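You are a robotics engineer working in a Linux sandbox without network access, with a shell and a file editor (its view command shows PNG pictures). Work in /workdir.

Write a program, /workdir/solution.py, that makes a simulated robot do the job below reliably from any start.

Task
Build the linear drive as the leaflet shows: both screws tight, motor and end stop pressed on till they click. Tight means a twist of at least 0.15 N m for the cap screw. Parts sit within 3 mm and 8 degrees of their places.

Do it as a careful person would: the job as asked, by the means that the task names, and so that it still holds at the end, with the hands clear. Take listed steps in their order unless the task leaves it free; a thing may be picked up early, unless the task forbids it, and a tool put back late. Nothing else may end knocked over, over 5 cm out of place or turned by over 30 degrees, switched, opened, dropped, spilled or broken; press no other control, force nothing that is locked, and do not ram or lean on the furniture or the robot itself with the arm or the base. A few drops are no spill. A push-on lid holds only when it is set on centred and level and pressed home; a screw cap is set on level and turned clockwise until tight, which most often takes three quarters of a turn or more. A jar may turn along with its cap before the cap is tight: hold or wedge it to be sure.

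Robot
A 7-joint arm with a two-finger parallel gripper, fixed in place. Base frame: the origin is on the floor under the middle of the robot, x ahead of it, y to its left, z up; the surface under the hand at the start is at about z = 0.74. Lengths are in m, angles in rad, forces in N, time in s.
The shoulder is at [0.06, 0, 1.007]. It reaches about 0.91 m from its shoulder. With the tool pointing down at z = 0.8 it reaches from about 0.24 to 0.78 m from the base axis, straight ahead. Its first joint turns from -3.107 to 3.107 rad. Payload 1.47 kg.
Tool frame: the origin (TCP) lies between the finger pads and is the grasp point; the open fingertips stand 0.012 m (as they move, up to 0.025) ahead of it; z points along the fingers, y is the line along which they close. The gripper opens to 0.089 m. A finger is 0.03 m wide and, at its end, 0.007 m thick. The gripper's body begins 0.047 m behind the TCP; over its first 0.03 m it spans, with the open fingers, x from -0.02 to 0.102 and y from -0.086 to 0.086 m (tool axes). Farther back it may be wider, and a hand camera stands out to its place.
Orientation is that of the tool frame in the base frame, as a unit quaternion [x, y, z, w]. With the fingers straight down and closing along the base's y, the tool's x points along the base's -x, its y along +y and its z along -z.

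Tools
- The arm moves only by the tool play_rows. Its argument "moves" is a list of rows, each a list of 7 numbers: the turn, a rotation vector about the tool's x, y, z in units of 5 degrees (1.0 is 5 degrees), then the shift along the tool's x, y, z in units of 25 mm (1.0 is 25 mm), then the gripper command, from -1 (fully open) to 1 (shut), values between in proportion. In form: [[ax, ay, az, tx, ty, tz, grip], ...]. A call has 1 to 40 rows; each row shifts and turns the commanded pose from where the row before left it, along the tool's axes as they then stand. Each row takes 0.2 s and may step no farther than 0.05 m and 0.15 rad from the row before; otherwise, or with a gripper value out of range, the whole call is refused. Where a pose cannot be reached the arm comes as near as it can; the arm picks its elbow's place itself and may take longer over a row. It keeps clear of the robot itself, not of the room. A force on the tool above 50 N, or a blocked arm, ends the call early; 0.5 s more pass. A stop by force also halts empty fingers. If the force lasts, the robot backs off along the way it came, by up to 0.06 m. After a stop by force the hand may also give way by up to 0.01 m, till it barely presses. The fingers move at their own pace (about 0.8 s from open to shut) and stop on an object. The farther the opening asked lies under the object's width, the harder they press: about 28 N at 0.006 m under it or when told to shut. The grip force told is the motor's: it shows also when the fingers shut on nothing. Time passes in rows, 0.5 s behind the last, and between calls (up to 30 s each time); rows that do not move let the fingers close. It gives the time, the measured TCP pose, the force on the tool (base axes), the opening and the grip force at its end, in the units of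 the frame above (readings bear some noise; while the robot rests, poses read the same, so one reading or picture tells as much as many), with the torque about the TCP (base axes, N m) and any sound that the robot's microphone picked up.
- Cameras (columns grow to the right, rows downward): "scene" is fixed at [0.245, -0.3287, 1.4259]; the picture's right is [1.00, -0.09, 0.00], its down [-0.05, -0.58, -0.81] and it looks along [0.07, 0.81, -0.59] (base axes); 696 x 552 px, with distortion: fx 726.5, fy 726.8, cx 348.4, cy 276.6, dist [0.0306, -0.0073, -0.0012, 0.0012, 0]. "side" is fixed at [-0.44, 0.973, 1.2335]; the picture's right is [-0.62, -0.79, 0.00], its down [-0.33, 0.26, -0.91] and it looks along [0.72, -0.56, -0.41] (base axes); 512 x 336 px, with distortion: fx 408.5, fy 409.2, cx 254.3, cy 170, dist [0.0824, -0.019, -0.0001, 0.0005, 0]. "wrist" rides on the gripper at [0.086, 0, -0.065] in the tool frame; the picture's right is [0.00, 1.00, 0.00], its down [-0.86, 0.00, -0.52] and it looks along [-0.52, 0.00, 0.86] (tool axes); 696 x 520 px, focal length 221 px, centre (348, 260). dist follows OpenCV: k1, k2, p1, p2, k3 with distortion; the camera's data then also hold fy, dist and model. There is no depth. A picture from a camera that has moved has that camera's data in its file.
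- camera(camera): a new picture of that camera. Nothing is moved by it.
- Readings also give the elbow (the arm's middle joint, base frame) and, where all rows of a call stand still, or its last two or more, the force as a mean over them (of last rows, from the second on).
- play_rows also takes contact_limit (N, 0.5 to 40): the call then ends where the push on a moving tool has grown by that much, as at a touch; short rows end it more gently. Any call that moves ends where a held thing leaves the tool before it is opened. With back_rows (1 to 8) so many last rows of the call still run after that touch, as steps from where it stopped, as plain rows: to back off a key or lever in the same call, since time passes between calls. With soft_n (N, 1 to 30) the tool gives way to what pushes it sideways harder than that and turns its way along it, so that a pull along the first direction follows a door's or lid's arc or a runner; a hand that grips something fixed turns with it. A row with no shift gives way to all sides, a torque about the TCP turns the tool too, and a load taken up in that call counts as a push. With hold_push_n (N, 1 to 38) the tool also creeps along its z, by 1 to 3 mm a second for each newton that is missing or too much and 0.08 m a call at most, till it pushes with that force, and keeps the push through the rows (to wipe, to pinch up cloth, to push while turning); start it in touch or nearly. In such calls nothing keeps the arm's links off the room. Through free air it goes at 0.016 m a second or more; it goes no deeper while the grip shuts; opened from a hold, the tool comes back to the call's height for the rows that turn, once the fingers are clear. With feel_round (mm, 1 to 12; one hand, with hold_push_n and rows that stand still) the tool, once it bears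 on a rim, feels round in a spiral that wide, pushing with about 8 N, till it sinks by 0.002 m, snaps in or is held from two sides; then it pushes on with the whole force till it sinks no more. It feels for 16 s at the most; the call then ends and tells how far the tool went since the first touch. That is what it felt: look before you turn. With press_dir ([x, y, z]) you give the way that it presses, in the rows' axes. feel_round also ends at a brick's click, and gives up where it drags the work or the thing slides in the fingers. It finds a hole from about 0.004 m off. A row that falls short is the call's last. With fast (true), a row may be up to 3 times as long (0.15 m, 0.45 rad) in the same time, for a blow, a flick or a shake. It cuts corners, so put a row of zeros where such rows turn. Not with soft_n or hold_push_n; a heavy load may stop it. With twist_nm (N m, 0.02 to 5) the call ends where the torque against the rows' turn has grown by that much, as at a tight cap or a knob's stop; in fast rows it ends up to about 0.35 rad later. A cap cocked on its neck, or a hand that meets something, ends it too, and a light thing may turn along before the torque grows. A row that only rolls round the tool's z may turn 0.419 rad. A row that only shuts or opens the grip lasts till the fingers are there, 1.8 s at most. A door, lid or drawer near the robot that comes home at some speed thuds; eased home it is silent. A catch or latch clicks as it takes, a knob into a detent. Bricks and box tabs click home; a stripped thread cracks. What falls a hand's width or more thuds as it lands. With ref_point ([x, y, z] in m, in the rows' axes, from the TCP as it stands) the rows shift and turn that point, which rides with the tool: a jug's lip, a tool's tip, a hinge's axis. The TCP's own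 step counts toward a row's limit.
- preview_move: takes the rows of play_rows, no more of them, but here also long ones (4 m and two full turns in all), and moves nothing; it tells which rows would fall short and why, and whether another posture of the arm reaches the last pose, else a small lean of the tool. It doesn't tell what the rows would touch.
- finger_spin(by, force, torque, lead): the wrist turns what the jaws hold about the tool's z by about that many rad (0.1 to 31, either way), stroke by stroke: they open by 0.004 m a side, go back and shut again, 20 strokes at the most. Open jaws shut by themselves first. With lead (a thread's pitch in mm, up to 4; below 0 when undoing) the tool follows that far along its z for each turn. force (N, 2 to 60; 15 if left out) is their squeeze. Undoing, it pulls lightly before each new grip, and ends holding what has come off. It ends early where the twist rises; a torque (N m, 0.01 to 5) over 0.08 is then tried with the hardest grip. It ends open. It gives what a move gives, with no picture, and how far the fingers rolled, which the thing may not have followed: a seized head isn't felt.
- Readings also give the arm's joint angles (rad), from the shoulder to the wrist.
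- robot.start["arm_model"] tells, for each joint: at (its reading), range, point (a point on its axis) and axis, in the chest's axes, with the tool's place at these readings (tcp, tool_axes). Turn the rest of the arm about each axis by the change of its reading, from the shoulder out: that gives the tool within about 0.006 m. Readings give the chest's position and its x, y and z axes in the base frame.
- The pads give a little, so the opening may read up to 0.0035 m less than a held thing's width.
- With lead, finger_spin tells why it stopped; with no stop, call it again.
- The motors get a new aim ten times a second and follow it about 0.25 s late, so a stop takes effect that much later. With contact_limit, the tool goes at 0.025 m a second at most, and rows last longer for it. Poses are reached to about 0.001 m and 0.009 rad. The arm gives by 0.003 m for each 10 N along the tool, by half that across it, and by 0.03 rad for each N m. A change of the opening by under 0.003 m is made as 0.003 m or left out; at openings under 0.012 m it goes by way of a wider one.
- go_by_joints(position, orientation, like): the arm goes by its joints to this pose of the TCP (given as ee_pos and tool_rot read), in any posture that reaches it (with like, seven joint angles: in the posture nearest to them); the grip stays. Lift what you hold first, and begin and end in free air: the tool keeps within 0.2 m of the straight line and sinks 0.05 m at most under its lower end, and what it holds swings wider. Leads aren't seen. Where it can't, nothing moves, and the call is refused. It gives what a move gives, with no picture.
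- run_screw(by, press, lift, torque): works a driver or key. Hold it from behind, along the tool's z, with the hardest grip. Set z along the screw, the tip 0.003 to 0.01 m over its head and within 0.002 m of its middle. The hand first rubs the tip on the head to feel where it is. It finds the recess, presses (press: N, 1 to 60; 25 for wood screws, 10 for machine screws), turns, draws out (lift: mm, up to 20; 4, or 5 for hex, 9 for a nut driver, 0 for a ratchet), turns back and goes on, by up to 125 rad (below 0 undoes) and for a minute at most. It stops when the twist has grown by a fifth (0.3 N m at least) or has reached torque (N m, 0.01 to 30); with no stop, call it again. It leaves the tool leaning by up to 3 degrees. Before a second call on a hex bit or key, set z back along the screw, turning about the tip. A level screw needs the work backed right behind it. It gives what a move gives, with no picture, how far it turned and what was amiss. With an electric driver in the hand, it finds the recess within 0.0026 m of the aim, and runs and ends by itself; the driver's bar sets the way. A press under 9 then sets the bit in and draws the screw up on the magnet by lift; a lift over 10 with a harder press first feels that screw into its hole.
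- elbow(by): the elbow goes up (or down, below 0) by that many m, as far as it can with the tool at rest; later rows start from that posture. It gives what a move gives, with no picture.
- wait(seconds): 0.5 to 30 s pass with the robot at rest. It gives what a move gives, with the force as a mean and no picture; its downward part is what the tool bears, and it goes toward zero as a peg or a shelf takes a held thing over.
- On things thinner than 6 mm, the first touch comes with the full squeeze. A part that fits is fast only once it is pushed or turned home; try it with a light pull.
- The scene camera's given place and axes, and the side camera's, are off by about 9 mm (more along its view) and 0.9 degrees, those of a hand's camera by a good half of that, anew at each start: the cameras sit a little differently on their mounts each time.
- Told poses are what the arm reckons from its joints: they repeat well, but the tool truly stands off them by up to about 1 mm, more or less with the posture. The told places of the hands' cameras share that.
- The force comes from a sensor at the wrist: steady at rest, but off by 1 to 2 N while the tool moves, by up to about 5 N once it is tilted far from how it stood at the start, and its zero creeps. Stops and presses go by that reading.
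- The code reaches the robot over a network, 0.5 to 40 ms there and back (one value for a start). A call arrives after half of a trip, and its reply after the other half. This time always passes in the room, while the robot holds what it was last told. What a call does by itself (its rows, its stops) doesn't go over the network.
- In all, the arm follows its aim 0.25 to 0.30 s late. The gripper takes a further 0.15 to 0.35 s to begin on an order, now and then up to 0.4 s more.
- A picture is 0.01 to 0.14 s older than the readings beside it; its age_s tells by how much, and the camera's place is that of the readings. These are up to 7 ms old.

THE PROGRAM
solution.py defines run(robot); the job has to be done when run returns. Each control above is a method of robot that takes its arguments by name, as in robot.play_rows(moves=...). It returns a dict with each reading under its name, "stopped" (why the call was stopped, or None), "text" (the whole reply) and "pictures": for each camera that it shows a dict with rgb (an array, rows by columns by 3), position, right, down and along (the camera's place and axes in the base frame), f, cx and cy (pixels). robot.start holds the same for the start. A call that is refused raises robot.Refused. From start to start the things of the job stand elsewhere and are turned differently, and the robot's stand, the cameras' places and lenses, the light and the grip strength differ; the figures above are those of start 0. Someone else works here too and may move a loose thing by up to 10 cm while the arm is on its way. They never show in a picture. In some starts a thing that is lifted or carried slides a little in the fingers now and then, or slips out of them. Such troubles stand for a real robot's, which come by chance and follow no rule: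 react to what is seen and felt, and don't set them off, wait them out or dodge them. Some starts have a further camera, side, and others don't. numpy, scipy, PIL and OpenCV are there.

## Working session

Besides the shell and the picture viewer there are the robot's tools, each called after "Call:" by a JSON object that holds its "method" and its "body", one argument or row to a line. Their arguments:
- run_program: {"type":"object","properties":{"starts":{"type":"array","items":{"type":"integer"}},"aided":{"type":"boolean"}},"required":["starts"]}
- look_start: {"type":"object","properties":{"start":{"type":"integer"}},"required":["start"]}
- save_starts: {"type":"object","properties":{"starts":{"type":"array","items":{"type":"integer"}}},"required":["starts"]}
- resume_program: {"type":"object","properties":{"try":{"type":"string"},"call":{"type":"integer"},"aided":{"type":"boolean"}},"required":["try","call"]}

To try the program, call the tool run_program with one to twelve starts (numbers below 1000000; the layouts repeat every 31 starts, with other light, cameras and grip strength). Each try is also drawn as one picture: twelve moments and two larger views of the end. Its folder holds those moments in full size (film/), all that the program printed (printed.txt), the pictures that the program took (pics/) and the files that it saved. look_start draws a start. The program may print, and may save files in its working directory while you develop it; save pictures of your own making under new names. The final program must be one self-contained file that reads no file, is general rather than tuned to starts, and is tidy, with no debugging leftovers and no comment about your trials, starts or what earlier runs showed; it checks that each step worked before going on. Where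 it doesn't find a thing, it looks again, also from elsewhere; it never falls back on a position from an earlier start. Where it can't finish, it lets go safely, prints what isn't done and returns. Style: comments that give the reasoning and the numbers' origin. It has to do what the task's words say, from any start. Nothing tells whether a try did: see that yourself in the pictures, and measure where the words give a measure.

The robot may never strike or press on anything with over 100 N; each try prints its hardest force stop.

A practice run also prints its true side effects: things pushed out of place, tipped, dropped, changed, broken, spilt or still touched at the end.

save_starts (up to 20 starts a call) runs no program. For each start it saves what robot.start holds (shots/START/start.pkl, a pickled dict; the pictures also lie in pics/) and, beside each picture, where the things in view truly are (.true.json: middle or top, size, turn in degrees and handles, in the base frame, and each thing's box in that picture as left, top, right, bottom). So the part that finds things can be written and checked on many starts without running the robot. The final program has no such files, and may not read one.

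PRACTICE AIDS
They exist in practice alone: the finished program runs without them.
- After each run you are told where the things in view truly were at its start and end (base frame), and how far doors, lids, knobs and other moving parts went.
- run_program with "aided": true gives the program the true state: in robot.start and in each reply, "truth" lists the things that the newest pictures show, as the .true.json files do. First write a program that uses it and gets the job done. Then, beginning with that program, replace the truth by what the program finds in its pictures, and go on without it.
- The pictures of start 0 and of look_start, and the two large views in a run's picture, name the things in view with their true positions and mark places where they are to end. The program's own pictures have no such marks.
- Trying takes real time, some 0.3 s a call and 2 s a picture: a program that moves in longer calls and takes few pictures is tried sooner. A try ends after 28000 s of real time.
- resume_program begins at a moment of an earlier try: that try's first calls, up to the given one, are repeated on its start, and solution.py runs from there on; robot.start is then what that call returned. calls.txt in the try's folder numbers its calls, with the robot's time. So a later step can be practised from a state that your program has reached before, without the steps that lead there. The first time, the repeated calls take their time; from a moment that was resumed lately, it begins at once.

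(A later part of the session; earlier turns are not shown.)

```bash
cd /workdir && cat src/d_vision.py
```

```text
# ---------------------------------------------------------------- pictures

# Colours as logarithms against the green bench, which takes out the light's colour and the exposure:
# red over green, blue over green, brightness.
COLOURS = {"bench": (0, 0, 0), "shade": (0.02, 0.01, -0.3), "light": (0.17, 0.11, 0.2), "grey": (0.17, 0.13, -0.3),
           "dark": (0.17, 0.13, -0.85), "dark in green light": (0.02, 0.03, -0.85), "blue": (-0.45, 0.63, -0.55),
           "pale blue": (-0.15, 0.45, -0.45), "green": (-0.5, -0.22, -0.3), "red": (0.96, 0.07, -0.67),
           "orange": (0.7, -0.22, -0.2), "yellow": (0.36, -0.85, 0.12), "brass": (0.42, -0.48, -0.3),
           "dull brass": (0.17, -0.22, -0.55)}
HIDDEN, EXPLAINED = len(COLOURS), len(COLOURS) + 1              # labels of pixels that tell nothing
# How well each colour suits a paint, from 0 to 1: metal glints and mirrors the bench, and paint is darker in shade.
LOOKS = {"steel": {"light": 1, "grey": 1, "dark": 1, "dark in green light": 1, "shade": 0.25},
         "light": {"light": 1, "grey": 1}, "dark": {"dark": 1, "dark in green light": 1, "grey": 0.4, "shade": 0.25},
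         "brass": {"brass": 1, "yellow": 1, "dull brass": 1, "light": 0.5, "grey": 0.4},
         "yellow": {"yellow": 1, "brass": 0.9, "dull brass": 0.6}, "orange": {"orange": 1, "red": 0.8},
         "red": {"red": 1, "orange": 0.6}, "blue": {"blue": 1, "pale blue": 1}, "green": {"green": 1},
         "print": dict.fromkeys(list(COLOURS)[2:], 1)}


def looks(paint):
    return np.array([LOOKS[paint].get(colour, 0) for colour in COLOURS] + [0, 0])


def camera_pose(picture):
    return pose(picture["position"], turn_of(np.c_[picture["right"], picture["down"], picture["along"]]))


class Shot:
    """A picture with the pose of its camera (x right, y down, z along), which is carrier times mount."""

    def __init__(self, picture, carrier, mount, hand=()):
        self.carrier, self.mount, self.hand = carrier, mount, list(hand)
        self.focal, self.centre = picture["f"], np.array([picture["cx"], picture["cy"]])
        self.image = cv2.GaussianBlur(picture["rgb"].astype(np.float32), (0, 0), 0.6)
        self.bounds = np.array(self.image.shape[1::-1]) - 1

    @property
    def camera(self):
        return self.carrier @ self.mount

    def project(self, points, camera=None):
        local = apply(inv(self.camera if camera is None else camera), points)
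        return local[..., :2] / np.maximum(local[..., 2:], 5 * MM) * self.focal + self.centre

    def mask(self, things, margin, paint=None):
        """The pixels that these things cover, or their parts of one paint, and so many pixels round them."""
        covered = np.zeros(self.image.shape[:2], np.uint8)
        solids = [(apply(thing.pose, hull), its) for thing in things
                  for hull, its in zip(thing.shape.hulls, thing.shape.paints)]
        for points, its in sorted(solids, key=lambda solid: round(solid[0][:, 2].max(), 3)):    # high ones hide low
            points = points[apply(inv(self.camera), points)[:, 2] > 8 * MM]
            if len(points):
                corners = cv2.convexHull(np.int32(self.project(points).round()))
                cv2.fillConvexPoly(covered, corners, int(paint in (None, its)))
        return cv2.dilate(covered, np.ones((2 * margin + 1,) * 2)) > 0

    def labels(self):
        """For each pixel the number of the nearest of the COLOURS; HIDDEN on the hand and the picture's border."""
        red, green, blue = np.log(self.image + 8).transpose(2, 0, 1)
        colour = np.stack([red - green, blue - green, green], -1)
        greenness = -colour[..., 0] - colour[..., 1]
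        bench = colour[(greenness > 0.2) & (greenness < 0.6)]
        colour = (colour - np.median(bench if len(bench) else colour.reshape(-1, 3), 0)) * [1, 1, 0.25]
        known = np.array(list(COLOURS.values())) * [1, 1, 0.25]
        labels = np.argmax(colour @ known.T - (known ** 2).sum(1) / 2, -1).astype(np.uint8)
        labels[self.mask(self.hand, 4)] = labels[[0, -1]] = labels[:, [0, -1]] = HIDDEN
        return labels

    def unexplained(self, shape, things):
        """The labels, but EXPLAINED where a colour of this shape may just as well come from a known thing."""
        labels, own = self.labels.copy(), np.max([looks(paint) for paint in shape.paints], 0)
        for paint in {paint for thing in things for paint in thing.shape.paints}:
            shared = (own > 0.3) & (looks(paint) > 0.3)
            if shared.any():
                labels[self.mask(things, 8 if paint == "print" else 1, paint) & shared[self.labels]] = EXPLAINED
        return labels

    def look_up(self, points, image=None):
        """The labels where these points lie in the picture, or the values of another image there."""
        x, y = np.moveaxis(np.int32(np.clip(self.project(points) + 0.5, 0, self.bounds)), -1, 0)
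        return (self.labels if image is None else image)[y, x]

    def sees(self, points, things):
        """Which of the points lie in the picture with nothing before them."""
        pixels = self.project(points)
        seen = ((pixels > 6) & (pixels < self.bounds - 6)).all(1)
        steps = 0.003 * 1.12 ** np.arange(50)                    # shares of the way to the camera, fine at first
        sight = points[seen, None] + steps[:, None] * (self.camera[:3, 3] - points[seen, None])
        sight = sight.reshape(-1, 3)
        hidden = (distance(things, sight, MM) < -0.02 * MM) | (distance(self.hand, sight, 2 * MM) < MM)
        seen[seen] = ~hidden.reshape(-1, len(steps)).any(1)
        return seen

    def slopes(self, pixels, normals, offsets):
        """How sharply the colour changes across each edge point, at these offsets along its normal."""
        spots = pixels[:, None] + offsets[:, None] * normals[:, None]
        change = 0
        for along in (-0.8, 0.0, 0.8):
            for across in (-0.6, 0.6):
                where = np.float32(spots + (across * normals + along * normals[:, ::-1] * [1, -1])[:, None])
                change = change + np.sign(across) * cv2.remap(self.image, where, None, cv2.INTER_CUBIC)
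        return norm(change, axis=2) / 3


class Edges:
    """The edge points of a thing that one shot shows, and where in the picture they are found."""

    def __init__(self, shot, thing, others):
        self.shot = shot
        points, along = thing.shape.edges(apply(inv(thing.pose), shot.camera[:3, 3]))
        seen = shot.sees(apply(thing.pose, points), [thing, *others])
        self.points, self.along = points[seen], along[seen]
        self.normals = self.lay(thing.pose)[1]

    def lay(self, where):
        pixels = self.shot.project(apply(where, self.points))
        along = self.shot.project(apply(where, self.points + 0.1 * MM * self.along)) - pixels
        return pixels, unit(along)[:, ::-1] * [1, -1]

    def measure(self, where, reach):
        """Look for the sharpest change within reach pixels across each point; near ones are preferred."""
        pixels, self.normals = self.lay(where)
        offsets = np.arange(-reach, reach + 0.01, 0.25)
        slopes = self.shot.slopes(pixels, self.normals, offsets)
        tops = (slopes[:, 1:-1] >= slopes[:, :-2]) & (slopes[:, 1:-1] >= slopes[:, 2:])
        best = np.argmax(tops * slopes[:, 1:-1] * np.exp(-(offsets[1:-1] / reach) ** 2), 1)
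        rows = np.arange(len(best))
        before, top, after = (slopes[rows, best + k] for k in range(3))
        self.offsets = offsets[best + 1] + 0.125 * (before - after) / np.minimum(before - 2 * top + after, -1e-3)
        self.weights = tops[rows, best] * np.clip((top - 5) / 15, 0, 1)      # grain alone gives slopes up to 5
        self.found = pixels + np.clip(self.offsets, -reach, reach)[:, None] * self.normals

    def misses(self, where, mount=None):
        camera = None if mount is None else self.shot.carrier @ mount
        return ((self.shot.project(apply(where, self.points), camera) - self.found) * self.normals).sum(1) * self.weights

    def scores(self, places):
        """For a stack of poses, how much edge of the right direction lies under the points."""
        pixels = np.float32(self.shot.project(apply(places, self.points)))
        normals = np.float32(self.normals)
        ahead, behind = (cv2.remap(self.shot.image, pixels + k * normals, None, cv2.INTER_LINEAR) for k in (1, -1))
        return np.tanh(norm(ahead - behind, axis=2) / 40).sum(1)


class Likeness(Edges):
    """The edges of a held thing just where the hand's camera showed them, so that errors of the shape cancel."""

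    def __init__(self, shot, thing, others):
        super().__init__(shot, thing, others)
        self.swings = np.zeros(1) if thing.name == "key" else np.arange(-20, 21) * MM / 2
        if len(self.points):
            self.measure(thing.pose, 2.5)
            back, clear = inv(thing.pose) @ shot.camera, self.weights > 0.1
            depth = apply(inv(back), self.points)[:, 2:]
            self.points = apply(back, np.c_[(self.found - shot.centre) / shot.focal * depth, depth])[clear]
            self.along, self.normals = self.along[clear], self.normals[clear]

    def follow(self, hold, shot):
        """The thing's pose in the hand now, if it has clearly slid or swung from hold by up to 1 cm; else hold.

        One picture hardly shows a move along the line of sight, so only what weight can do is allowed for. A swing
        of the key doesn't show, as its handle hides its shaft.
        """
        if len(self.points) < 10:
            return hold
        self.shot, across = shot, shot.carrier[:3, 1]
        up = unit(UP - across * across[2])
        pivot = pose(apply(shot.carrier, (0, 0, 0.015)), turn_of(np.c_[up, np.cross(across, up), across]))
        lever = max(norm(apply(hold, self.points), axis=1).max(), 0.04)
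        by = grid(np.arange(-40, 21) * MM / 4, [0], [0], [0], [0], self.swings / lever)
        poses = pivot @ pose(by[:, :3], by[:, 3:]) @ inv(pivot) @ shot.carrier @ hold
        far = abs(by[:, 0]) + abs(by[:, 5]) * lever
        scores = self.scores(poses) / len(self.points) - 6 * far - 4 * abs(by[:, 5]) * lever
        return inv(shot.carrier) @ poses[scores.argmax()] if scores.max() > scores[far < 0.6 * MM].max() + 0.05 else hold


def grid(*spans):
    return np.stack(np.meshgrid(*spans, indexing="ij"), -1).reshape(-1, len(spans))


def fit(thing, shots, others=(), slide=0.0, turn=0.0, free=(1, 1, 0, 0, 0, 1), pivot=None):
    """Move a thing till its edges lie on the pictures' edges. Tells the share of them that do, and their number.

    free names the shifts and turns to adjust, in the frame pivot (else the base's axes at the thing's middle).
    First the thing is tried on a grid: up to slide along that frame's x and y, and up to turn about its z.
    """
    pivot = pose(thing.middle) if pivot is None else pivot
    free = np.array(free, bool)

    def moved(by):
        return pivot @ pose(by[..., :3], by[..., 3:]) @ inv(pivot) @ start

    def edges():
        return [e for e in (Edges(shot, thing, others) for shot in shots) if len(e.points) > 5]

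    start = thing.pose
    seen = edges()
    if seen and slide:
        pixel = min(norm(e.shot.camera[:3, 3] - thing.middle) / e.shot.focal for e in seen)
        shifts = np.linspace(-slide, slide, 2 * int(np.ceil(slide / pixel / 1.2)) + 1)
        tries = []
        for angle in np.linspace(-turn, turn, 2 * int(np.ceil(turn * thing.shape.size / pixel / 3)) + 1):
            places = moved(grid(shifts, shifts, [0], [0], [0], [angle]))
            score = sum(e.scores(places) for e in seen)
            tries.append((score.max(), places[score.argmax()]))
        thing.pose = start = max(tries, key=lambda pair: pair[0])[1]
        seen = edges()
    if not seen:
        return 0.0, 0

    def misses(values):
        by[free] = values * np.repeat([MM, 2 * MM / thing.shape.size], 3)[free]
        where = moved(by)
        return np.concatenate([e.misses(where) for e in seen] + [values / 10])

    by, values = np.zeros(6), np.zeros(free.sum())
    for reach in (2.5, 2, 1.5, 1.5):
        for e in seen:
            e.measure(thing.pose, reach)
        values = least_squares(misses, values, loss="cauchy", f_scale=reach / 4, max_nfev=8).x
        misses(values)
        thing.pose = moved(by)
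    on_edge = np.concatenate([e.weights * (abs(e.offsets) < 0.8) for e in seen])
    return on_edge.mean(), len(on_edge)


def calibrate(housing, shots, others, slide):
    """Find the camera's true mount: the one with which all shots show the housing in the same place."""
    seen = []
    for shot in shots:
        alone = Thing("housing", housing.pose)
        share, count = fit(alone, [shot], others, slide, slide * 3, free=(1, 1, 1, 0, 0, 1))
        if share > 0.45 and count > 120:
            seen.append(Edges(shot, alone, others))
            seen[-1].measure(alone.pose, 1.5)
    if len(seen) < 4:
        raise Trouble("too few pictures show the housing")
    start, mount = housing.pose, shots[0].mount

    def moved(x):
        return start @ pose([*x[:2] * MM, 0], UP * x[2] * MM), mount @ pose(x[3:6] * MM, x[6:] * MM)

    def misses(x):
        where, mounted = moved(x)
        return np.concatenate([e.misses(where, mounted) for e in seen] + [x / 10])

    values = np.zeros(9)
    for scale in (3, 0.5, 0.4, 0.4):
        values = least_squares(misses, values, loss="cauchy", f_scale=scale).x
        housing.pose, found = moved(values)
        for shot in shots:
            shot.mount = found
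        for e in seen:
            e.measure(housing.pose, 1.5)
    return found


def seam(shot, centre):
    """How far the seam of the closed half nuts is turned from the x axis of their frame; 0 if it doesn't show."""
    angles = np.arange(-40, 40.1, 0.5) * DEG
    side = np.sign(apply(inv(centre), shot.camera[:3, 3])[0])
    wall = apply(centre, (14.9 * side * heading(angles)[:, None] + np.outer(np.arange(3, 22), UP)) * MM)
    red = cv2.remap(shot.image[..., 0], np.float32(shot.project(wall)), None, cv2.INTER_LINEAR)
    line = abs(2 * red[5:-5] - red[:-10] - red[10:]).mean(1)    # a hairline, dark or bright, on a smooth wall
    return angles[5 + np.argmax(line)] if line.max() > 3 * np.median(line) else 0.0


# ---------------------------------------------------------------- finding things

SURE = 1.15                         # a score that chance matches don't reach
REVERSIBLE = ("black bearing", "orange bearing", "ring")


@functools.cache
def swatches(shape, sight):
    """Spots on a shape and beside it as seen from a direction, and what each label there says for or against it."""
    gap = np.clip(shape.width / 8, 1.5 * MM, 8 * MM)
    ray = np.linspace(-1, 1, 41)[:, None] * shape.size * unit(np.array(sight))

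    def some(points, offsets, clear):
        points = points[np.random.default_rng(0).permutation(len(points))[:200]]
        room = shape.distance((points[:, None] + offsets).reshape(-1, 3)).reshape(len(points), -1).min(1)
        return points[room > clear][:40]

    on, beside = some(shape.skin(gap, -0.5 * MM), ray[22:], -MM), some(shape.skin(gap, 1.5 * gap), ray, gap)
    paints = np.array([looks(paint) for paint in shape.paint(on)])
    votes = np.vstack([(paints - 0.5) / len(on), np.tile(0.5 - (paints > 0.5).any(0), (len(beside), 1)) / len(beside)])
    votes[:, HIDDEN:] = 0
    votes[len(on):, EXPLAINED] = 0.4 / len(beside)
    return np.vstack([on, beside]), votes


def period_of(thing):
    return thing.shape.period if abs(thing.pose[2, 2]) > 0.999 else 2 * np.pi


def stances(name, tilts=(0,)):
    """The ways a thing is turned when it is tipped by one of these angles."""
    found = []
    for tilt in tilts:
        thing = Thing(name, pose(turn=(tilt * DEG, 0, 0)))
        step = min(20 * DEG, 1.5 * thing.shape.width / thing.shape.size)
        found += [upright((0, 0, 0), yaw) @ thing.pose for yaw in np.arange(0, period_of(thing) + 1e-6, step)]
    return found


def tumbles(name):
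    """All the ways a thing may be turned after a fall: its z points everywhere, and it is spun about that."""
    shape = SHAPES[name]
    step = 22.5 * DEG if shape.size < 0.1 else np.clip(shape.width / shape.size, 9 * DEG, 15 * DEG)
    spins = upright((0, 0, 0), np.arange(0, shape.period, 30 * DEG) if shape.period > 1 else [0])
    return [tool_pose((0, 0, 0), yaw, np.pi - tilt) @ spin for tilt in np.arange(0, np.pi + 0.01, step)
            for yaw in np.linspace(0, 2 * np.pi, int(2 * np.pi * np.sin(tilt) / step) + 1, endpoint=False)
            for spin in spins]


def overlaps(thing, others):
    points = apply(thing.pose, thing.shape.skin(thing.shape.width / 5, -0.5 * MM))
    return (distance(others, points, MM) < -MM).mean() > 0.15 or any(
        other.name == thing.name and norm(other.middle - thing.middle) < 0.01 for other in others)


def settle(thing, shots, others, slide=4 * MM, spin=False):
    """Fit a roughly placed thing to the three nearest shots that show it. With spin, every yaw is tried."""
    shape, period = thing.shape, period_of(thing)
    shots = [s for s in shots if (s.look_up(apply(thing.pose, shape.hulls[0])) != HIDDEN).mean() > 0.4]
    shots = sorted(shots, key=lambda shot: norm(shot.camera[:3, 3] - thing.middle))[:3]
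    tries = []
    for yaw in np.arange(0, period, np.pi if shape.size > 0.1 else np.pi / 6) if spin and period else (0,):
        trial = Thing(thing.name, upright(thing.middle, yaw) @ pose(-thing.middle) @ thing.pose)
        share, count = fit(trial, shots, others, slide, min(period / 2, 15 * DEG), free=(1, 1, 0, 0, 0, period > 0))
        tries.append((share * count / (count + 10), trial.pose))
    share, thing.pose = max(tries, key=lambda pair: pair[0])
    return share


def bench_top(shots, centre):
    """The corners of the bench top: the hull of the widest patch of its plane that most shots show in its colour."""
    span = np.arange(-0.8, 0.8, 0.008)
    places = grid(span, span, [0]) + [*centre[:2], TABLE]
    labels = np.array([shot.look_up(places) for shot in shots])
    green = np.uint8((labels == 0).sum(0) > 0.6 * (labels != HIDDEN).sum(0)).reshape(len(span), -1)
    patches = cv2.connectedComponents(cv2.morphologyEx(green, cv2.MORPH_OPEN, np.ones((3, 3))))[1].ravel()
    return ConvexHull(places[patches == np.argmax(np.bincount(patches)[1:]) + 1, :2])


def inside(top, places):
    """How far places lie within the bench top's edge."""
    return -(places[..., :2] @ top.equations[:, :2].T + top.equations[:, 2]).max(-1)


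class Search:
    """Looks for a thing within radius of a centre, in some shots, among the known things and on the bench top."""

    def __init__(self, name, shots, others, centre, radius, top=None):
        self.name, self.shape, self.shots, self.others = name, SHAPES[name], shots, others
        self.centre, self.radius, self.top = np.array(centre), radius, top
        self.labels = [shot.unexplained(self.shape, others) for shot in shots]
        self.relief = np.full((900, 900), TABLE)                # what a thing may rest on, in cells of 2.5 mm
        for other in others:
            if other.shape.high[2] < 0.09:
                points = apply(other.pose, other.shape.skin(2 * MM, -0.3 * MM))
                np.maximum.at(self.relief, self.cells(points), points[:, 2] + 0.3 * MM)

    def cells(self, points):
        return tuple(np.moveaxis(np.int32(np.clip((points - self.centre)[..., :2] / (2.5 * MM) + 450, 0, 899)), -1, 0))

    def rested(self, turn, places):
        """The thing turned like this with its middle over each place, let down till it touches."""
        turn = turn @ pose(-self.shape.middle)
        points = apply(turn, self.shape.skin(self.shape.width / 4, -MM))
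        height = (self.relief[self.cells(places[:, None] + points)] - points[:, 2]).max(1) + MM
        height = np.maximum(height, TABLE - apply(turn, np.vstack(self.shape.hulls))[:, 2].min())
        return shifted(turn, np.c_[places[:, :2], height])

    def colours(self, poses, weights=None):
        """How well the colours fit at a stack of like poses, up to 1: its paint on it, none of its paints round it."""
        total, weight = 0, 0.1
        for i, (shot, labels) in enumerate(zip(self.shots, self.labels)):
            away = shot.camera[:3, 3] - apply(poses, self.shape.middle[None])[:, 0]
            sight = (unit(away.mean(0)) if self.radius < 0.1 else UP) @ poses[0, :3, :3]
            points, votes = swatches(self.shape, tuple(np.round(sight * 2.5) + 0.0))
            labels = shot.look_up(apply(poses, points), labels)
            share = (labels != HIDDEN).mean(1) ** 4 * 0.3 / norm(away, axis=1) * (1 if weights is None else weights[i])
            total, weight = total + votes[np.arange(len(points)), labels].sum(1) * share, weight + share
        return total / weight

    def places(self):
        """Places worth trying, and for each how much every shot's word counts: little if something stands before it.

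        They are where the shots show much of the thing's paint that nothing else accounts for, but not only that.
        """
        shape, step = self.shape, np.clip(self.shape.width / 7, 2.5 * MM, 0.012)
        span = np.arange(-self.radius, self.radius, step)
        places = grid(span, span, [0])
        places = places[norm(places, axis=1) < self.radius] + self.centre
        places = places[inside(self.top, places) > 0] if self.top else places
        places[:, 2] = self.relief[self.cells(places)] + min(shape.width / 2, shape.middle[2])
        if len(places) > 400:
            own, votes, voters = np.max([looks(paint) for paint in shape.paints], 0) > 0.5, 0, 0.1
            for shot, labels in zip(self.shots, self.labels):
                size = int(0.8 * shape.width * shot.focal / (shot.camera[2, 3] - TABLE)) + 1
                near, wide = (shot.look_up(places, cv2.blur(np.float32(own[labels]), (k, k))) for k in (size, 4 * size))
                seen = shot.look_up(places) != HIDDEN
                votes, voters = votes + seen * near * (1.2 - wide), voters + seen
            best = np.argsort(-votes / (voters + 0.5))[:1500]
            places = places[best[votes[best] > 0.3 * np.median(votes[best[:30]])]]
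        return places, np.array([0.15 + 0.85 * shot.sees(places, self.others) for shot in self.shots])

    def guesses(self, turns, count, apart):
        """The likeliest poses by colour alone, the best first; their axes lie that far apart somewhere."""
        places, weights = self.places()
        found, chosen = [], []
        for turn in turns if len(places) else ():
            poses = self.rested(turn, places)
            scores = self.colours(poses, weights)
            found += [(scores[i], poses[i]) for i in np.argsort(-scores)[:3000 // len(turns) + 1]]
        ends = np.array([[0, 0, self.shape.low[2]], [0, 0, self.shape.high[2]]])
        for score, where in sorted(found, key=lambda pair: -pair[0])[:2000]:
            if len(chosen) == count or score < max(0.1, 0.55 * chosen[0][0] if chosen else 0):
                break
            gaps = [norm(apply(where, ends) - apply(other.pose, ends[::way]), axis=1).max()
                    for _, other in chosen for way in (1, -1)]
            if min(gaps, default=1) > apart and not overlaps(Thing(self.name, where), self.others):
                chosen.append((score, Thing(self.name, where)))
        return chosen

    def roughly(self, turns=None):
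        """Matches with the thing upright or in one of these stances, the best first; colours and edges score 1 each."""
        found, size = [], self.shape.size
        for colour, thing in self.guesses(turns or stances(self.name), 6, np.clip(size, 0.02, 0.05)):
            plate = 0.1 < size < 0.3 and thing.upright          # colours don't tell its two ends apart
            share = settle(thing, self.shots, self.others, max(4 * MM, size / 12), plate)
            if not overlaps(thing, self.others):
                found.append((colour + share, thing))
        return sorted(found, key=lambda pair: -pair[0])

    def polish(self, thing):
        """Shake a guess, keep the shakes that fit colours and edges best, and so on; then lay it on the edges."""
        shape, dice, start = self.shape, np.random.default_rng(0), thing.pose @ pose(self.shape.middle)
        shift = np.clip(shape.width / 12, 1.5 * MM, 4 * MM) + (shape.high - shape.low - shape.width).clip(0) / 12
        mean, spread = np.zeros(6), np.diag(np.r_[shift, np.full(3, 7 * DEG)] ** 2)
        for _ in range(14 if shape.size > 0.1 else 6):
            edges = [e for e in (Edges(shot, thing, self.others) for shot in self.shots) if len(e.points) > 5]
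            shakes = np.vstack([mean, dice.multivariate_normal(mean, spread, 300)])
            poses = start @ pose(shakes[:, :3], shakes[:, 3:]) @ pose(-shape.middle)
            scores = self.colours(poses) + sum(e.scores(poses) / len(e.points) for e in edges) / len(self.shots)
            sunk = np.maximum(TABLE - MM - apply(poses, np.vstack(shape.hulls))[..., 2].min(1), 0)
            best = shakes[np.argsort(30 * sunk - scores)[:20]]
            mean, spread = best.mean(0), 0.25 * spread + 0.75 * (best - mean).T @ (best - mean) / 20
            thing.pose = start @ pose(mean[:3], mean[3:]) @ pose(-shape.middle)
        return fit(thing, self.shots, self.others, free=(1,) * 6)

    def judge(self, thing, share, count):
        """A fit's rank and its score. Of two like fits, the one that accounts for more edges ranks higher."""
        score = share + self.colours(thing.pose[None])[0]
        possible = thing.bottom > TABLE - 4 * MM and not overlaps(thing, self.others)
        return (score + 0.3 * np.log1p(share * count)) * possible, score * possible, thing

    def closely(self, hint):
        """The best match in near shots and its score, however the thing is turned; hint is a pose that it may have."""
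        shape, found = self.shape, []
        for where in [hint] + [t.pose for _, t in self.guesses(tumbles(self.name), 8, shape.width / 4)]:
            for thing in Thing(self.name, where), Thing(self.name, where @ shape.flip):
                found.append(self.judge(thing, *self.polish(thing)))
        rank, score, thing = max(found, key=lambda match: match[0])
        if self.name in REVERSIBLE and thing.pose[2, 2] < 0 or self.name == "spindle" and self.wrong_end(thing):
            thing.pose = thing.pose @ shape.flip
        if abs(thing.pose[2, 2]) > 0.96:                        # nearly level is level, unless it lies on something
            level = pose(thing.middle, np.cross(thing.pose[:3, 2], UP) * np.sign(thing.pose[2, 2]))
            level = Thing(self.name, level @ pose(-thing.middle) @ thing.pose)
            level = self.judge(level, *fit(level, self.shots, self.others, free=(1, 1, 1, 0, 0, shape.period > 0)))
            even = np.ptp(self.relief[self.cells(apply(thing.pose, shape.hulls[0]))]) < MM
            if level[0] > rank - (0.3 if even or abs(thing.pose[2, 2]) > 0.997 else 0.04):
                _, score, thing = level
        ground = self.rested(pose(turn=turn_of(thing.pose)), thing.middle[None])[0]
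        if abs(ground[2, 3] - thing.pose[2, 3]) < 2.5 * MM:
            thing.pose = ground
        return score, thing

    def wrong_end(self, spindle):
        """The spindle's ends have much the same outline, but only the upper one shows the thread's stripes."""
        axis = apply(spindle.pose, np.outer(np.r_[15:58, 122:165] * MM, UP))
        stripes = sum(abs(np.diff(shot.look_up(axis, shot.image)[:, 1].reshape(2, -1))).clip(0, 30).sum(1)
                      for shot in self.shots if (shot.look_up(axis) != HIDDEN).all())
        return np.any(stripes) and stripes[0] > 1.3 * stripes[1]
```

```bash
cd /workdir && cat src/e_bench.py
```

```text
# ---------------------------------------------------------------- ways to hold a part

YAWS = np.arange(0, 360, 15)
PAD = 15.5                          # half the width of a finger pad, mm
SLACK = 10 * MM                     # how much wider than a part the fingers stand while they come and go
# Tool poses in a part's frame that hold it across that width, and how much each is disliked.
Grips = collections.namedtuple("Grips", "width tools dislike")
# One of them with the fingers' opening, the number of the place to go to, and the joint angles at both ends.
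Way = collections.namedtuple("Way", "cost width opening tool place take put")


def grips(width, height, leans, yaws=YAWS, x=0.0, ahead=None, bite=4.0, dislike=0.0):
    """Grips on an upright part (mm, degrees), for all these yaws and leans; the first lean is the best liked.

    The pads' lowest corner stands height over the part's foot, and ahead mm from the upright line through x; unless
    told, so far that this line enters the pads bite mm higher up.
    """
    yaw, lean = grid(yaws, leans).T * DEG
    side = np.where(lean > 0, -1, 1)
    ahead = np.minimum(PAD, bite / np.tan(abs(lean) + 1e-6)) if ahead is None else ahead
    turned = tool_pose((0, 0, 0), yaw, lean)
    corner = turned[:, :3, 0] * PAD * side[:, None] + turned[:, :3, 2] * fingertip(width * MM) / MM
    tools = shifted(turned, ([x, 0, height] + (side * ahead)[:, None] * heading(yaw) - corner) * MM)
    return Grips(width * MM, tools, dislike + 0.6 * abs(lean - lean[0]))


class Pinch:
    """Where a part can be held, however it lies: across that width, on a line at x from height low to high (mm).

    The pads stay between the heights of window, which keeps them off wider parts of it.
    """

    def __init__(self, width, low, high, window=(-np.inf, np.inf), yaws=YAWS, x=0.0):
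        self.width, self.window, self.yaws = width * MM, np.array(window) * MM, yaws
        self.line = np.linspace((x, 0, low), (x, 0, high), int(high - low) + 1) * MM

    def grips(self, thing, goal):
        """For each turn of the hand that suits the thing now and at its goal: the grip with the longest contact,
        and for tight spots those at either edge of the pads."""
        now = thing.pose
        tip, half = fingertip(self.width), (self.width + SLACK) / 2 + 7 * MM
        corners = grid([-PAD * MM, PAD * MM], [-half, half], [tip - 0.03, tip])
        spots = grid(np.arange(-24, 25) * MM, [0], tip + np.arange(-24, 9) * MM)     # of the line's middle
        tools, dislikes = [], []
        for turned in tool_pose((0, 0, 0), *grid(self.yaws, np.arange(-180, 180, 7.5)).T * DEG):
            tilts = np.pi - tilt_of(np.array([now, goal]) @ turned)
            if tilts.max() > 62 * DEG or abs((now @ turned)[2, 1]) > 0.45:
                continue
            tries = shifted(turned, self.line.mean(0) - spots @ turned[:3, :3].T)
            line, pads = apply(inv(tries), self.line), apply(tries, corners)
            contact = ((abs(line[..., 0]) < (PAD - 2) * MM) & (abs(line[..., 2] - tip + 0.017) < 0.016)).sum(1)
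            free = (pads[..., 2].min(1) > self.window[0]) & (pads[..., 2].max(1) < self.window[1])
            for where in (now, goal):
                free &= apply(where, pads)[..., 2].min(1) > TABLE + MM
            worth = np.where(free & (contact >= 4), contact - 100 * norm(spots - [0, 0, tip - 0.012], axis=1), -np.inf)
            for pull in (0, -2, 2):
                best = np.argmax(worth + pull * spots[:, 0] / MM)
                if np.isfinite(worth[best]) and self.unhindered(thing, tries[best], goal):
                    tools.append(tries[best])
                    dislikes.append(0.3 * (tilts ** 2).sum() + abs((now @ turned)[2, 1]) + 4 / contact[best] + abs(pull))
        return Grips(self.width, np.reshape(tools, (-1, 4, 4)), np.array(dislikes))

    def unhindered(self, thing, tool, goal):
        """Whether the hand gets past the part itself as it comes down on it, closes, and leaves it at its goal."""
        points = thing.shape.skin(thing.shape.width / 12)
        passing = [points - up * height for up in (thing.pose[2, :3], goal[2, :3]) for height in (0.01, 0.025, 0.045)]
        return all(distance([Thing("hand", tool, hand_shape(round(opening / MM)))], spots, MM).min() > 0
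                   for opening, spots in ((self.width + 3 * MM, points), (self.width + SLACK, np.vstack(passing))))


# ---------------------------------------------------------------- getting about, looking and gripping

@functools.cache
def hand_points(opening):
    """Points on the hand, and the berth each needs: none at the fingertips, 5 mm from the knuckles on."""
    points = np.vstack([hand_shape(opening).skin(0.01), hand_shape(opening).rims[0]])
    return points, np.interp(points[:, 2] - fingertip(opening * MM), [-0.05, -0.012], [5 * MM, 0])


class Bench:
    """What stands where, and how the hand gets about among it."""

    def __init__(self, robot):
        self.robot, self.arm = robot, Arm(robot)
        self.told_mount = self.mount = inv(self.arm.pose) @ camera_pose(robot.start["pictures"]["wrist"])
        self.things = [Thing("robot", pose([*self.arm.pivots[0][:2], TABLE]))]
        self.things[0].fixed = True
        self.floor = 0.95                           # till the bench has been seen: over the spindle's top
        self.top = None                             # the bench top's outline
        self.held = self.hold = self.likeness = None        # the thing in the hand, its pose there, and its look
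        self.opening = OPEN                         # how far the fingers open to let go of it
        self.strayed = []                           # things that are not where they were believed to be

    def others(self, *these):
        return [thing for thing in self.things if thing not in these]

    @staticmethod
    def expect(stopped):
        if stopped:
            raise Trouble("the hand met something")

    # -- room for the hand

    def outline(self, opening=None):
        """Points on the hand and the berth each needs: empty at that opening, or as it is now, with what it holds."""
        points, berth = hand_points(round(min(opening or self.arm.width, OPEN) / MM))
        if self.held and not opening:
            load = apply(self.hold, self.held.shape.skin(self.held.shape.size / 12))
            points, berth = np.vstack([points, load]), np.r_[berth, np.zeros(len(load))]
        return points, berth

    def clearance(self, tools, joints, opening=None, skip=()):
        """For a stack of tool poses, the room at the fingertips and the room round all else; below 0 it collides."""
        points, berth = self.outline(opening)
        things, points = self.others(*skip), apply(tools, points)
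        room = distance(things, points.reshape(-1, 3), 0.025).reshape(len(tools), -1) - berth
        height = points[..., 2] - self.floor - berth
        room = np.minimum(room, np.where((berth > 0) | (opening is None), height, np.where(height > 0, 1, -1)))
        # The wrist and forearm, as balls of 6 cm radius from the flange to the elbow.
        pivots = self.arm.chain(joints)[1]
        balls = np.concatenate([apply(tools, [[0, 0, -0.2], [0, 0, -0.24]]),
                                np.linspace(pivots[:, 5], pivots[:, 3], 6, axis=1)], 1)
        links = np.minimum(distance([t for t in things if t.name != "robot"], balls.reshape(-1, 3), 0.1),
                           balls[..., 2].ravel() - TABLE + 0.01).reshape(len(tools), -1).min(1) - 0.06
        return room[:, berth == 0].min(1), np.minimum(room[:, berth > 0].min(1), links)

    def rate(self, tools, opening, rise, skip=()):
        """What it costs to come down to each of these poses from rise above, and the joint angles there."""
        flat = tools.reshape(-1, 4, 4)
        _, first, back = np.unique(flat.round(4) + 0.0, axis=0, return_index=True, return_inverse=True)
        joints, cost = self.arm.solve(flat[first])
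        heights = np.linspace(0, rise, int(rise / 0.03) + 2)
        for height in heights:
            alive = np.flatnonzero(np.isfinite(cost))
            for some in np.array_split(alive, len(alive) // 40 + 1) if len(alive) else ():
                raised = shifted(flat[first[some]], UP * height)
                angles, strain = self.arm.solve(raised, joints[some])
                room = np.array(self.clearance(raised, angles, opening, skip))
                crowding = (np.clip(1 - room / 0.012, 0, 1) ** 2).sum(0)
                sight = apply(raised, np.linspace(self.mount[:3, 3], (0.025, 0, 0), 12)).reshape(-1, 3)
                blind = (distance(self.others(*skip), sight, 0.01) < 6 * MM).reshape(len(some), -1).any(1)
                cost[some] += np.where(room.min(0) > 0, (strain + crowding + blind) / len(heights), np.inf)
        back = back.reshape(tools.shape[:-2])
        return cost[back], joints[back]

    def lowest(self, tools):
        """How high the lowest point of the hand and its load is."""
        return apply(tools, self.outline()[0])[..., 2].min(-1)

    def routes(self, target):
        """Ways to a pose as chains of poses, the best first: up, across to a spot by the target, up, and over it.

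        A load is kept low for as much of the way as can be, so that it comes to no harm if it slips.
        """
        arm, found = self.arm, []
        now, then = self.lowest(arm.pose), self.lowest(target)
        inward = -heading(arm.bearing(target[:3, 3]))
        asides = [np.zeros(3), 0.05 * inward, 0.12 * inward]
        if self.held:
            asides += [*0.08 * heading(YAWS[::2] * DEG), *0.14 * heading(YAWS[::2] * DEG)]
        for level in self.floor + np.array([0.025, 0.045, 0.07, 0.095, 0.125, 0.16, 0.21, 0.26]):
            for drawn in (0, 0.08):
                up = shifted(arm.pose, UP * max(level - now, 0) - drawn * heading(arm.bearing(arm.pose[:3, 3])))
                over = shifted(target, UP * max(level - then, 0))
                for aside in asides:
                    via = shifted(target if aside.any() else over, aside + UP * (level - then) * aside.any())
                    chain = np.array([arm.pose, up, via, shifted(over, aside), over, target])
                    heights = chain[:, 2, 3] + np.repeat([now - arm.pose[2, 3], then - target[2, 3]], [2, 4])
                    risk = (heights[1:] + heights[:-1]) / 2 - TABLE + 0.03 if self.held else 1
                    found.append(((norm(np.diff(chain[:, :3, 3], axis=0), axis=1) * risk).sum() * (1 + 5 * drawn), chain))
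        return [chain for _, chain in sorted(found, key=lambda pair: pair[0])]

    def hops(self, chain, joints):
        """Joint angles that take the hand across from the second pose of a chain to its third, and the room left."""
        arm = self.arm
        ends, cost = arm.solve(chain[1:], np.array([arm.joints] + [joints] * 4))
        if not np.isfinite(cost[1:]).all() or norm(arm.chain(ends[:1])[0][0] - chain[1]) > 2 * MM:
            return None, -1
        # The joints give the hand's turn on the way; its place follows an arc round the shoulder.
        count = int(abs((ends[1] - ends[0]) * [2, 1, 1, 1, 1, 1, 0.7]).max() / 0.8) + 1
        seeds = np.linspace(ends[0], ends[1], count + 1)
        tools, places = arm.chain(seeds)[0], chain[1:3, :3, 3]
        bearing, reach, low = np.linspace(*np.c_[np.unwrap(arm.bearing(places)), norm(
            (places - arm.pivots[0])[:, :2], axis=1), self.lowest(chain[1:3])], count + 1).T
        tools[:, :2, 3] = (arm.pivots[0] + reach[:, None] * heading(bearing))[:, :2]
        stops, cost = arm.solve(shifted(tools, np.outer(low - self.lowest(tools), UP)), seeds)
        stops = np.where(np.isfinite(cost)[:, None] & (abs(stops - seeds).max(1, keepdims=True) < 0.7), stops, seeds)
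        stops[[0, -1]] = ends[:2]
        swing = np.linspace(stops[:-1], stops[1:], 9, axis=1).reshape(-1, 7)
        room = np.min(self.clearance(arm.chain(swing)[0], swing))
        # The straight legs may be as tight as the places where the way begins and ends.
        for start, end, angles in ((chain[0], chain[1], ends[0]), (chain[5], chain[4], ends[4]),
                                   (chain[4], chain[3], ends[3]), (chain[3], chain[2], ends[2])):
            if room > 4 * MM and norm(end - start) > MM:
                leg = shifted(start, np.linspace(0, (end - start)[:3, 3], 10))
                tight = np.min(self.clearance(leg, np.tile(angles, (10, 1))), 0)
                room = room if tight.min() > min(tight[0], 6 * MM) - 2 * MM else min(room, tight.min())
        return stops[1:], room

    def travel(self, target, joints):
        """Go to a pose and a posture like these joint angles, on the first route that leaves 12 mm of room."""
        arm, best = self.arm, (4 * MM, None, None)
        for chain in self.routes(target):
            stops, room = self.hops(chain, joints)
            best = max(best, (room, chain, stops), key=lambda route: route[0])
            if room > 0.012:
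                break
        _, chain, stops = best
        if chain is None:
            raise Trouble("there is no free way for the hand")
        self.expect(arm.reach(chain[1]))
        for angles in stops:
            try:
                self.expect(arm.jump(angles))
            except self.robot.Refused:              # rows may still follow the same path
                for stop in arm.chain(np.linspace(arm.joints, angles, 5)[1:])[0]:
                    self.expect(arm.line(stop))
        arm.play([np.zeros(6)])
        for stop in chain[3:]:
            self.expect(arm.reach(stop))
        if norm(arm.pose - target) > 0.05 or norm((arm.pose - target)[:3, 3]) > 6 * MM:
            raise Trouble("the arm has fallen short")

    # -- looking

    def shoot(self, picture=None):
        picture = picture or self.robot.camera(camera="wrist")["pictures"]["wrist"]
        # The camera's axes are told with one more digit than the tool's turn.
        tool = self.arm.pose = pose(self.arm.pose[:3, 3], turn_of(camera_pose(picture) @ inv(self.told_mount)))
        shot = Shot(picture, tool, self.mount, [Thing("hand", tool, hand_shape(round(self.arm.width / MM)))])
        for thing in self.others(*self.strayed):    # bare bench where a thing stood: someone has moved it
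            if not thing.fixed and norm(thing.middle - shot.camera[:3, 3]) < 0.4:
                spots = apply(thing.pose, thing.shape.skin(thing.shape.width / 8, -MM))
                if (shot.look_up(spots) == 0).mean() > 0.6:
                    self.strayed.append(thing)
        return shot

    def lose(self, thing, why):
        if thing not in self.strayed:
            self.strayed.append(thing)
        raise Trouble(why)

    def views(self, point, reach, count, leans=(5, 30, -15), seen=(), skip=()):
        """Shots of a point from reach away, from directions that differ; the point lies clear of the fingers."""
        yaw, lean = grid(YAWS, leans).T * DEG
        tools = tool_pose((0, 0, 0), yaw, lean)
        tools = shifted(tools, point - apply(tools, apply(self.mount, [[0, -0.2 * reach, reach]]))[:, 0])
        eyes = (tools @ self.mount)[:, :3, 3]
        sight = np.linspace(point, eyes, 24, axis=1)[:, 4:].reshape(-1, 3)
        cost, joints = self.rate(tools, self.arm.width + 0.02, 0.02)
        cost += 2 * (distance(self.others(*skip), sight, 0.01) < 5 * MM).reshape(len(tools), -1).any(1)
        shots = []
        while len(shots) < count and np.isfinite(cost).any():
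            alike = sum(np.exp(-(norm(eyes - s.camera[:3, 3], axis=1) / (0.7 * reach)) ** 2) for s in [*seen, *shots])
            best = np.argmin(cost + 0.08 * abs(joints - self.arm.joints).max(1) + 1.5 * alike)
            cost[best] = np.inf
            with contextlib.suppress(Trouble):
                self.travel(tools[best], joints[best])
                shots.append(self.shoot())
        return shots

    # -- gripping

    def pick(self, thing, way):
        """Take a thing that way and lift it clear. It is measured anew on the way down."""
        arm, others = self.arm, self.others(thing)
        arm.grip(way.opening)
        self.travel(shifted(thing.pose @ way.tool, UP * 0.05), way.take)
        seen = Thing(thing.name, thing.pose)
        share = settle(seen, [self.shoot()], others, 5 * MM)
        if self.strayed:
            raise Trouble(f"the {self.strayed[0].name} has been moved")
        if share > 0.45:
            # To a low camera, an error of height looks like one of distance: that stays as it was seen from above.
            ahead, change = heading(yaw_of(arm.pose)), seen.middle - thing.middle
            low = arm.pose[2, 0] < -0.4 and norm(change) < 4 * MM
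            thing.pose = shifted(seen.pose, -ahead * (change @ ahead) * low)
        elif not thing.checked:
            self.lose(thing, f"the {thing.name} is not where it was")
        target, thing.checked = thing.pose @ way.tool, False
        self.expect(arm.home_in(shifted(target, UP * 0.045)))
        arm.line(target, 5 * MM, contact_limit=4)
        if arm.pose[2, 3] - target[2, 3] > 2 * MM:
            arm.rise(0.05)
            self.lose(thing, f"the fingers met something on their way to the {thing.name}")
        arm.grip(0)
        if not -4.5 * MM < arm.width - way.width < 3 * MM:      # the pads give by up to 3.5 mm
            arm.grip(way.opening)
            arm.rise(0.05)
            self.lose(thing, f"the fingers did not close on the {thing.name}")
        # The fingers have drawn the thing to their middle; the picture tells what is left of that.
        self.things.remove(thing)
        shot, hold = self.shoot(), inv(arm.pose) @ thing.pose
        thing.pose = arm.pose @ shifted(hold, [0, -(hold @ way.tool)[1, 3], 0])
        across = pose(thing.middle, turn_of(arm.pose @ pose(turn=(0, 0, np.pi / 2))))
        fit(thing, [shot], others, free=(1, 0, 0, 0, 0, 0), pivot=across)
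        self.held, self.hold, self.likeness = thing, inv(arm.pose) @ thing.pose, Likeness(shot, thing, others)
        self.opening, arm.laden = way.opening, arm.width
        points = apply(thing.pose, thing.shape.skin(thing.shape.width / 8))
        lift = next((h for h in np.arange(0.02, 0.2, 0.01) if distance(others, points + UP * h, 0.01).min() > 6 * MM), 0)
        self.expect(arm.rise(lift, 0.01))

    def check_hold(self):
        """Take a shot, and follow the held thing if it has slid."""
        shot = self.shoot()
        self.hold = self.likeness.follow(self.hold, shot)
        return shot

    def let_go(self):
        thing, self.held, self.arm.laden = self.held, None, 0.0
        thing.pose = self.arm.pose @ self.hold
        self.things.append(thing)
        self.arm.grip(self.opening)
        return thing
```

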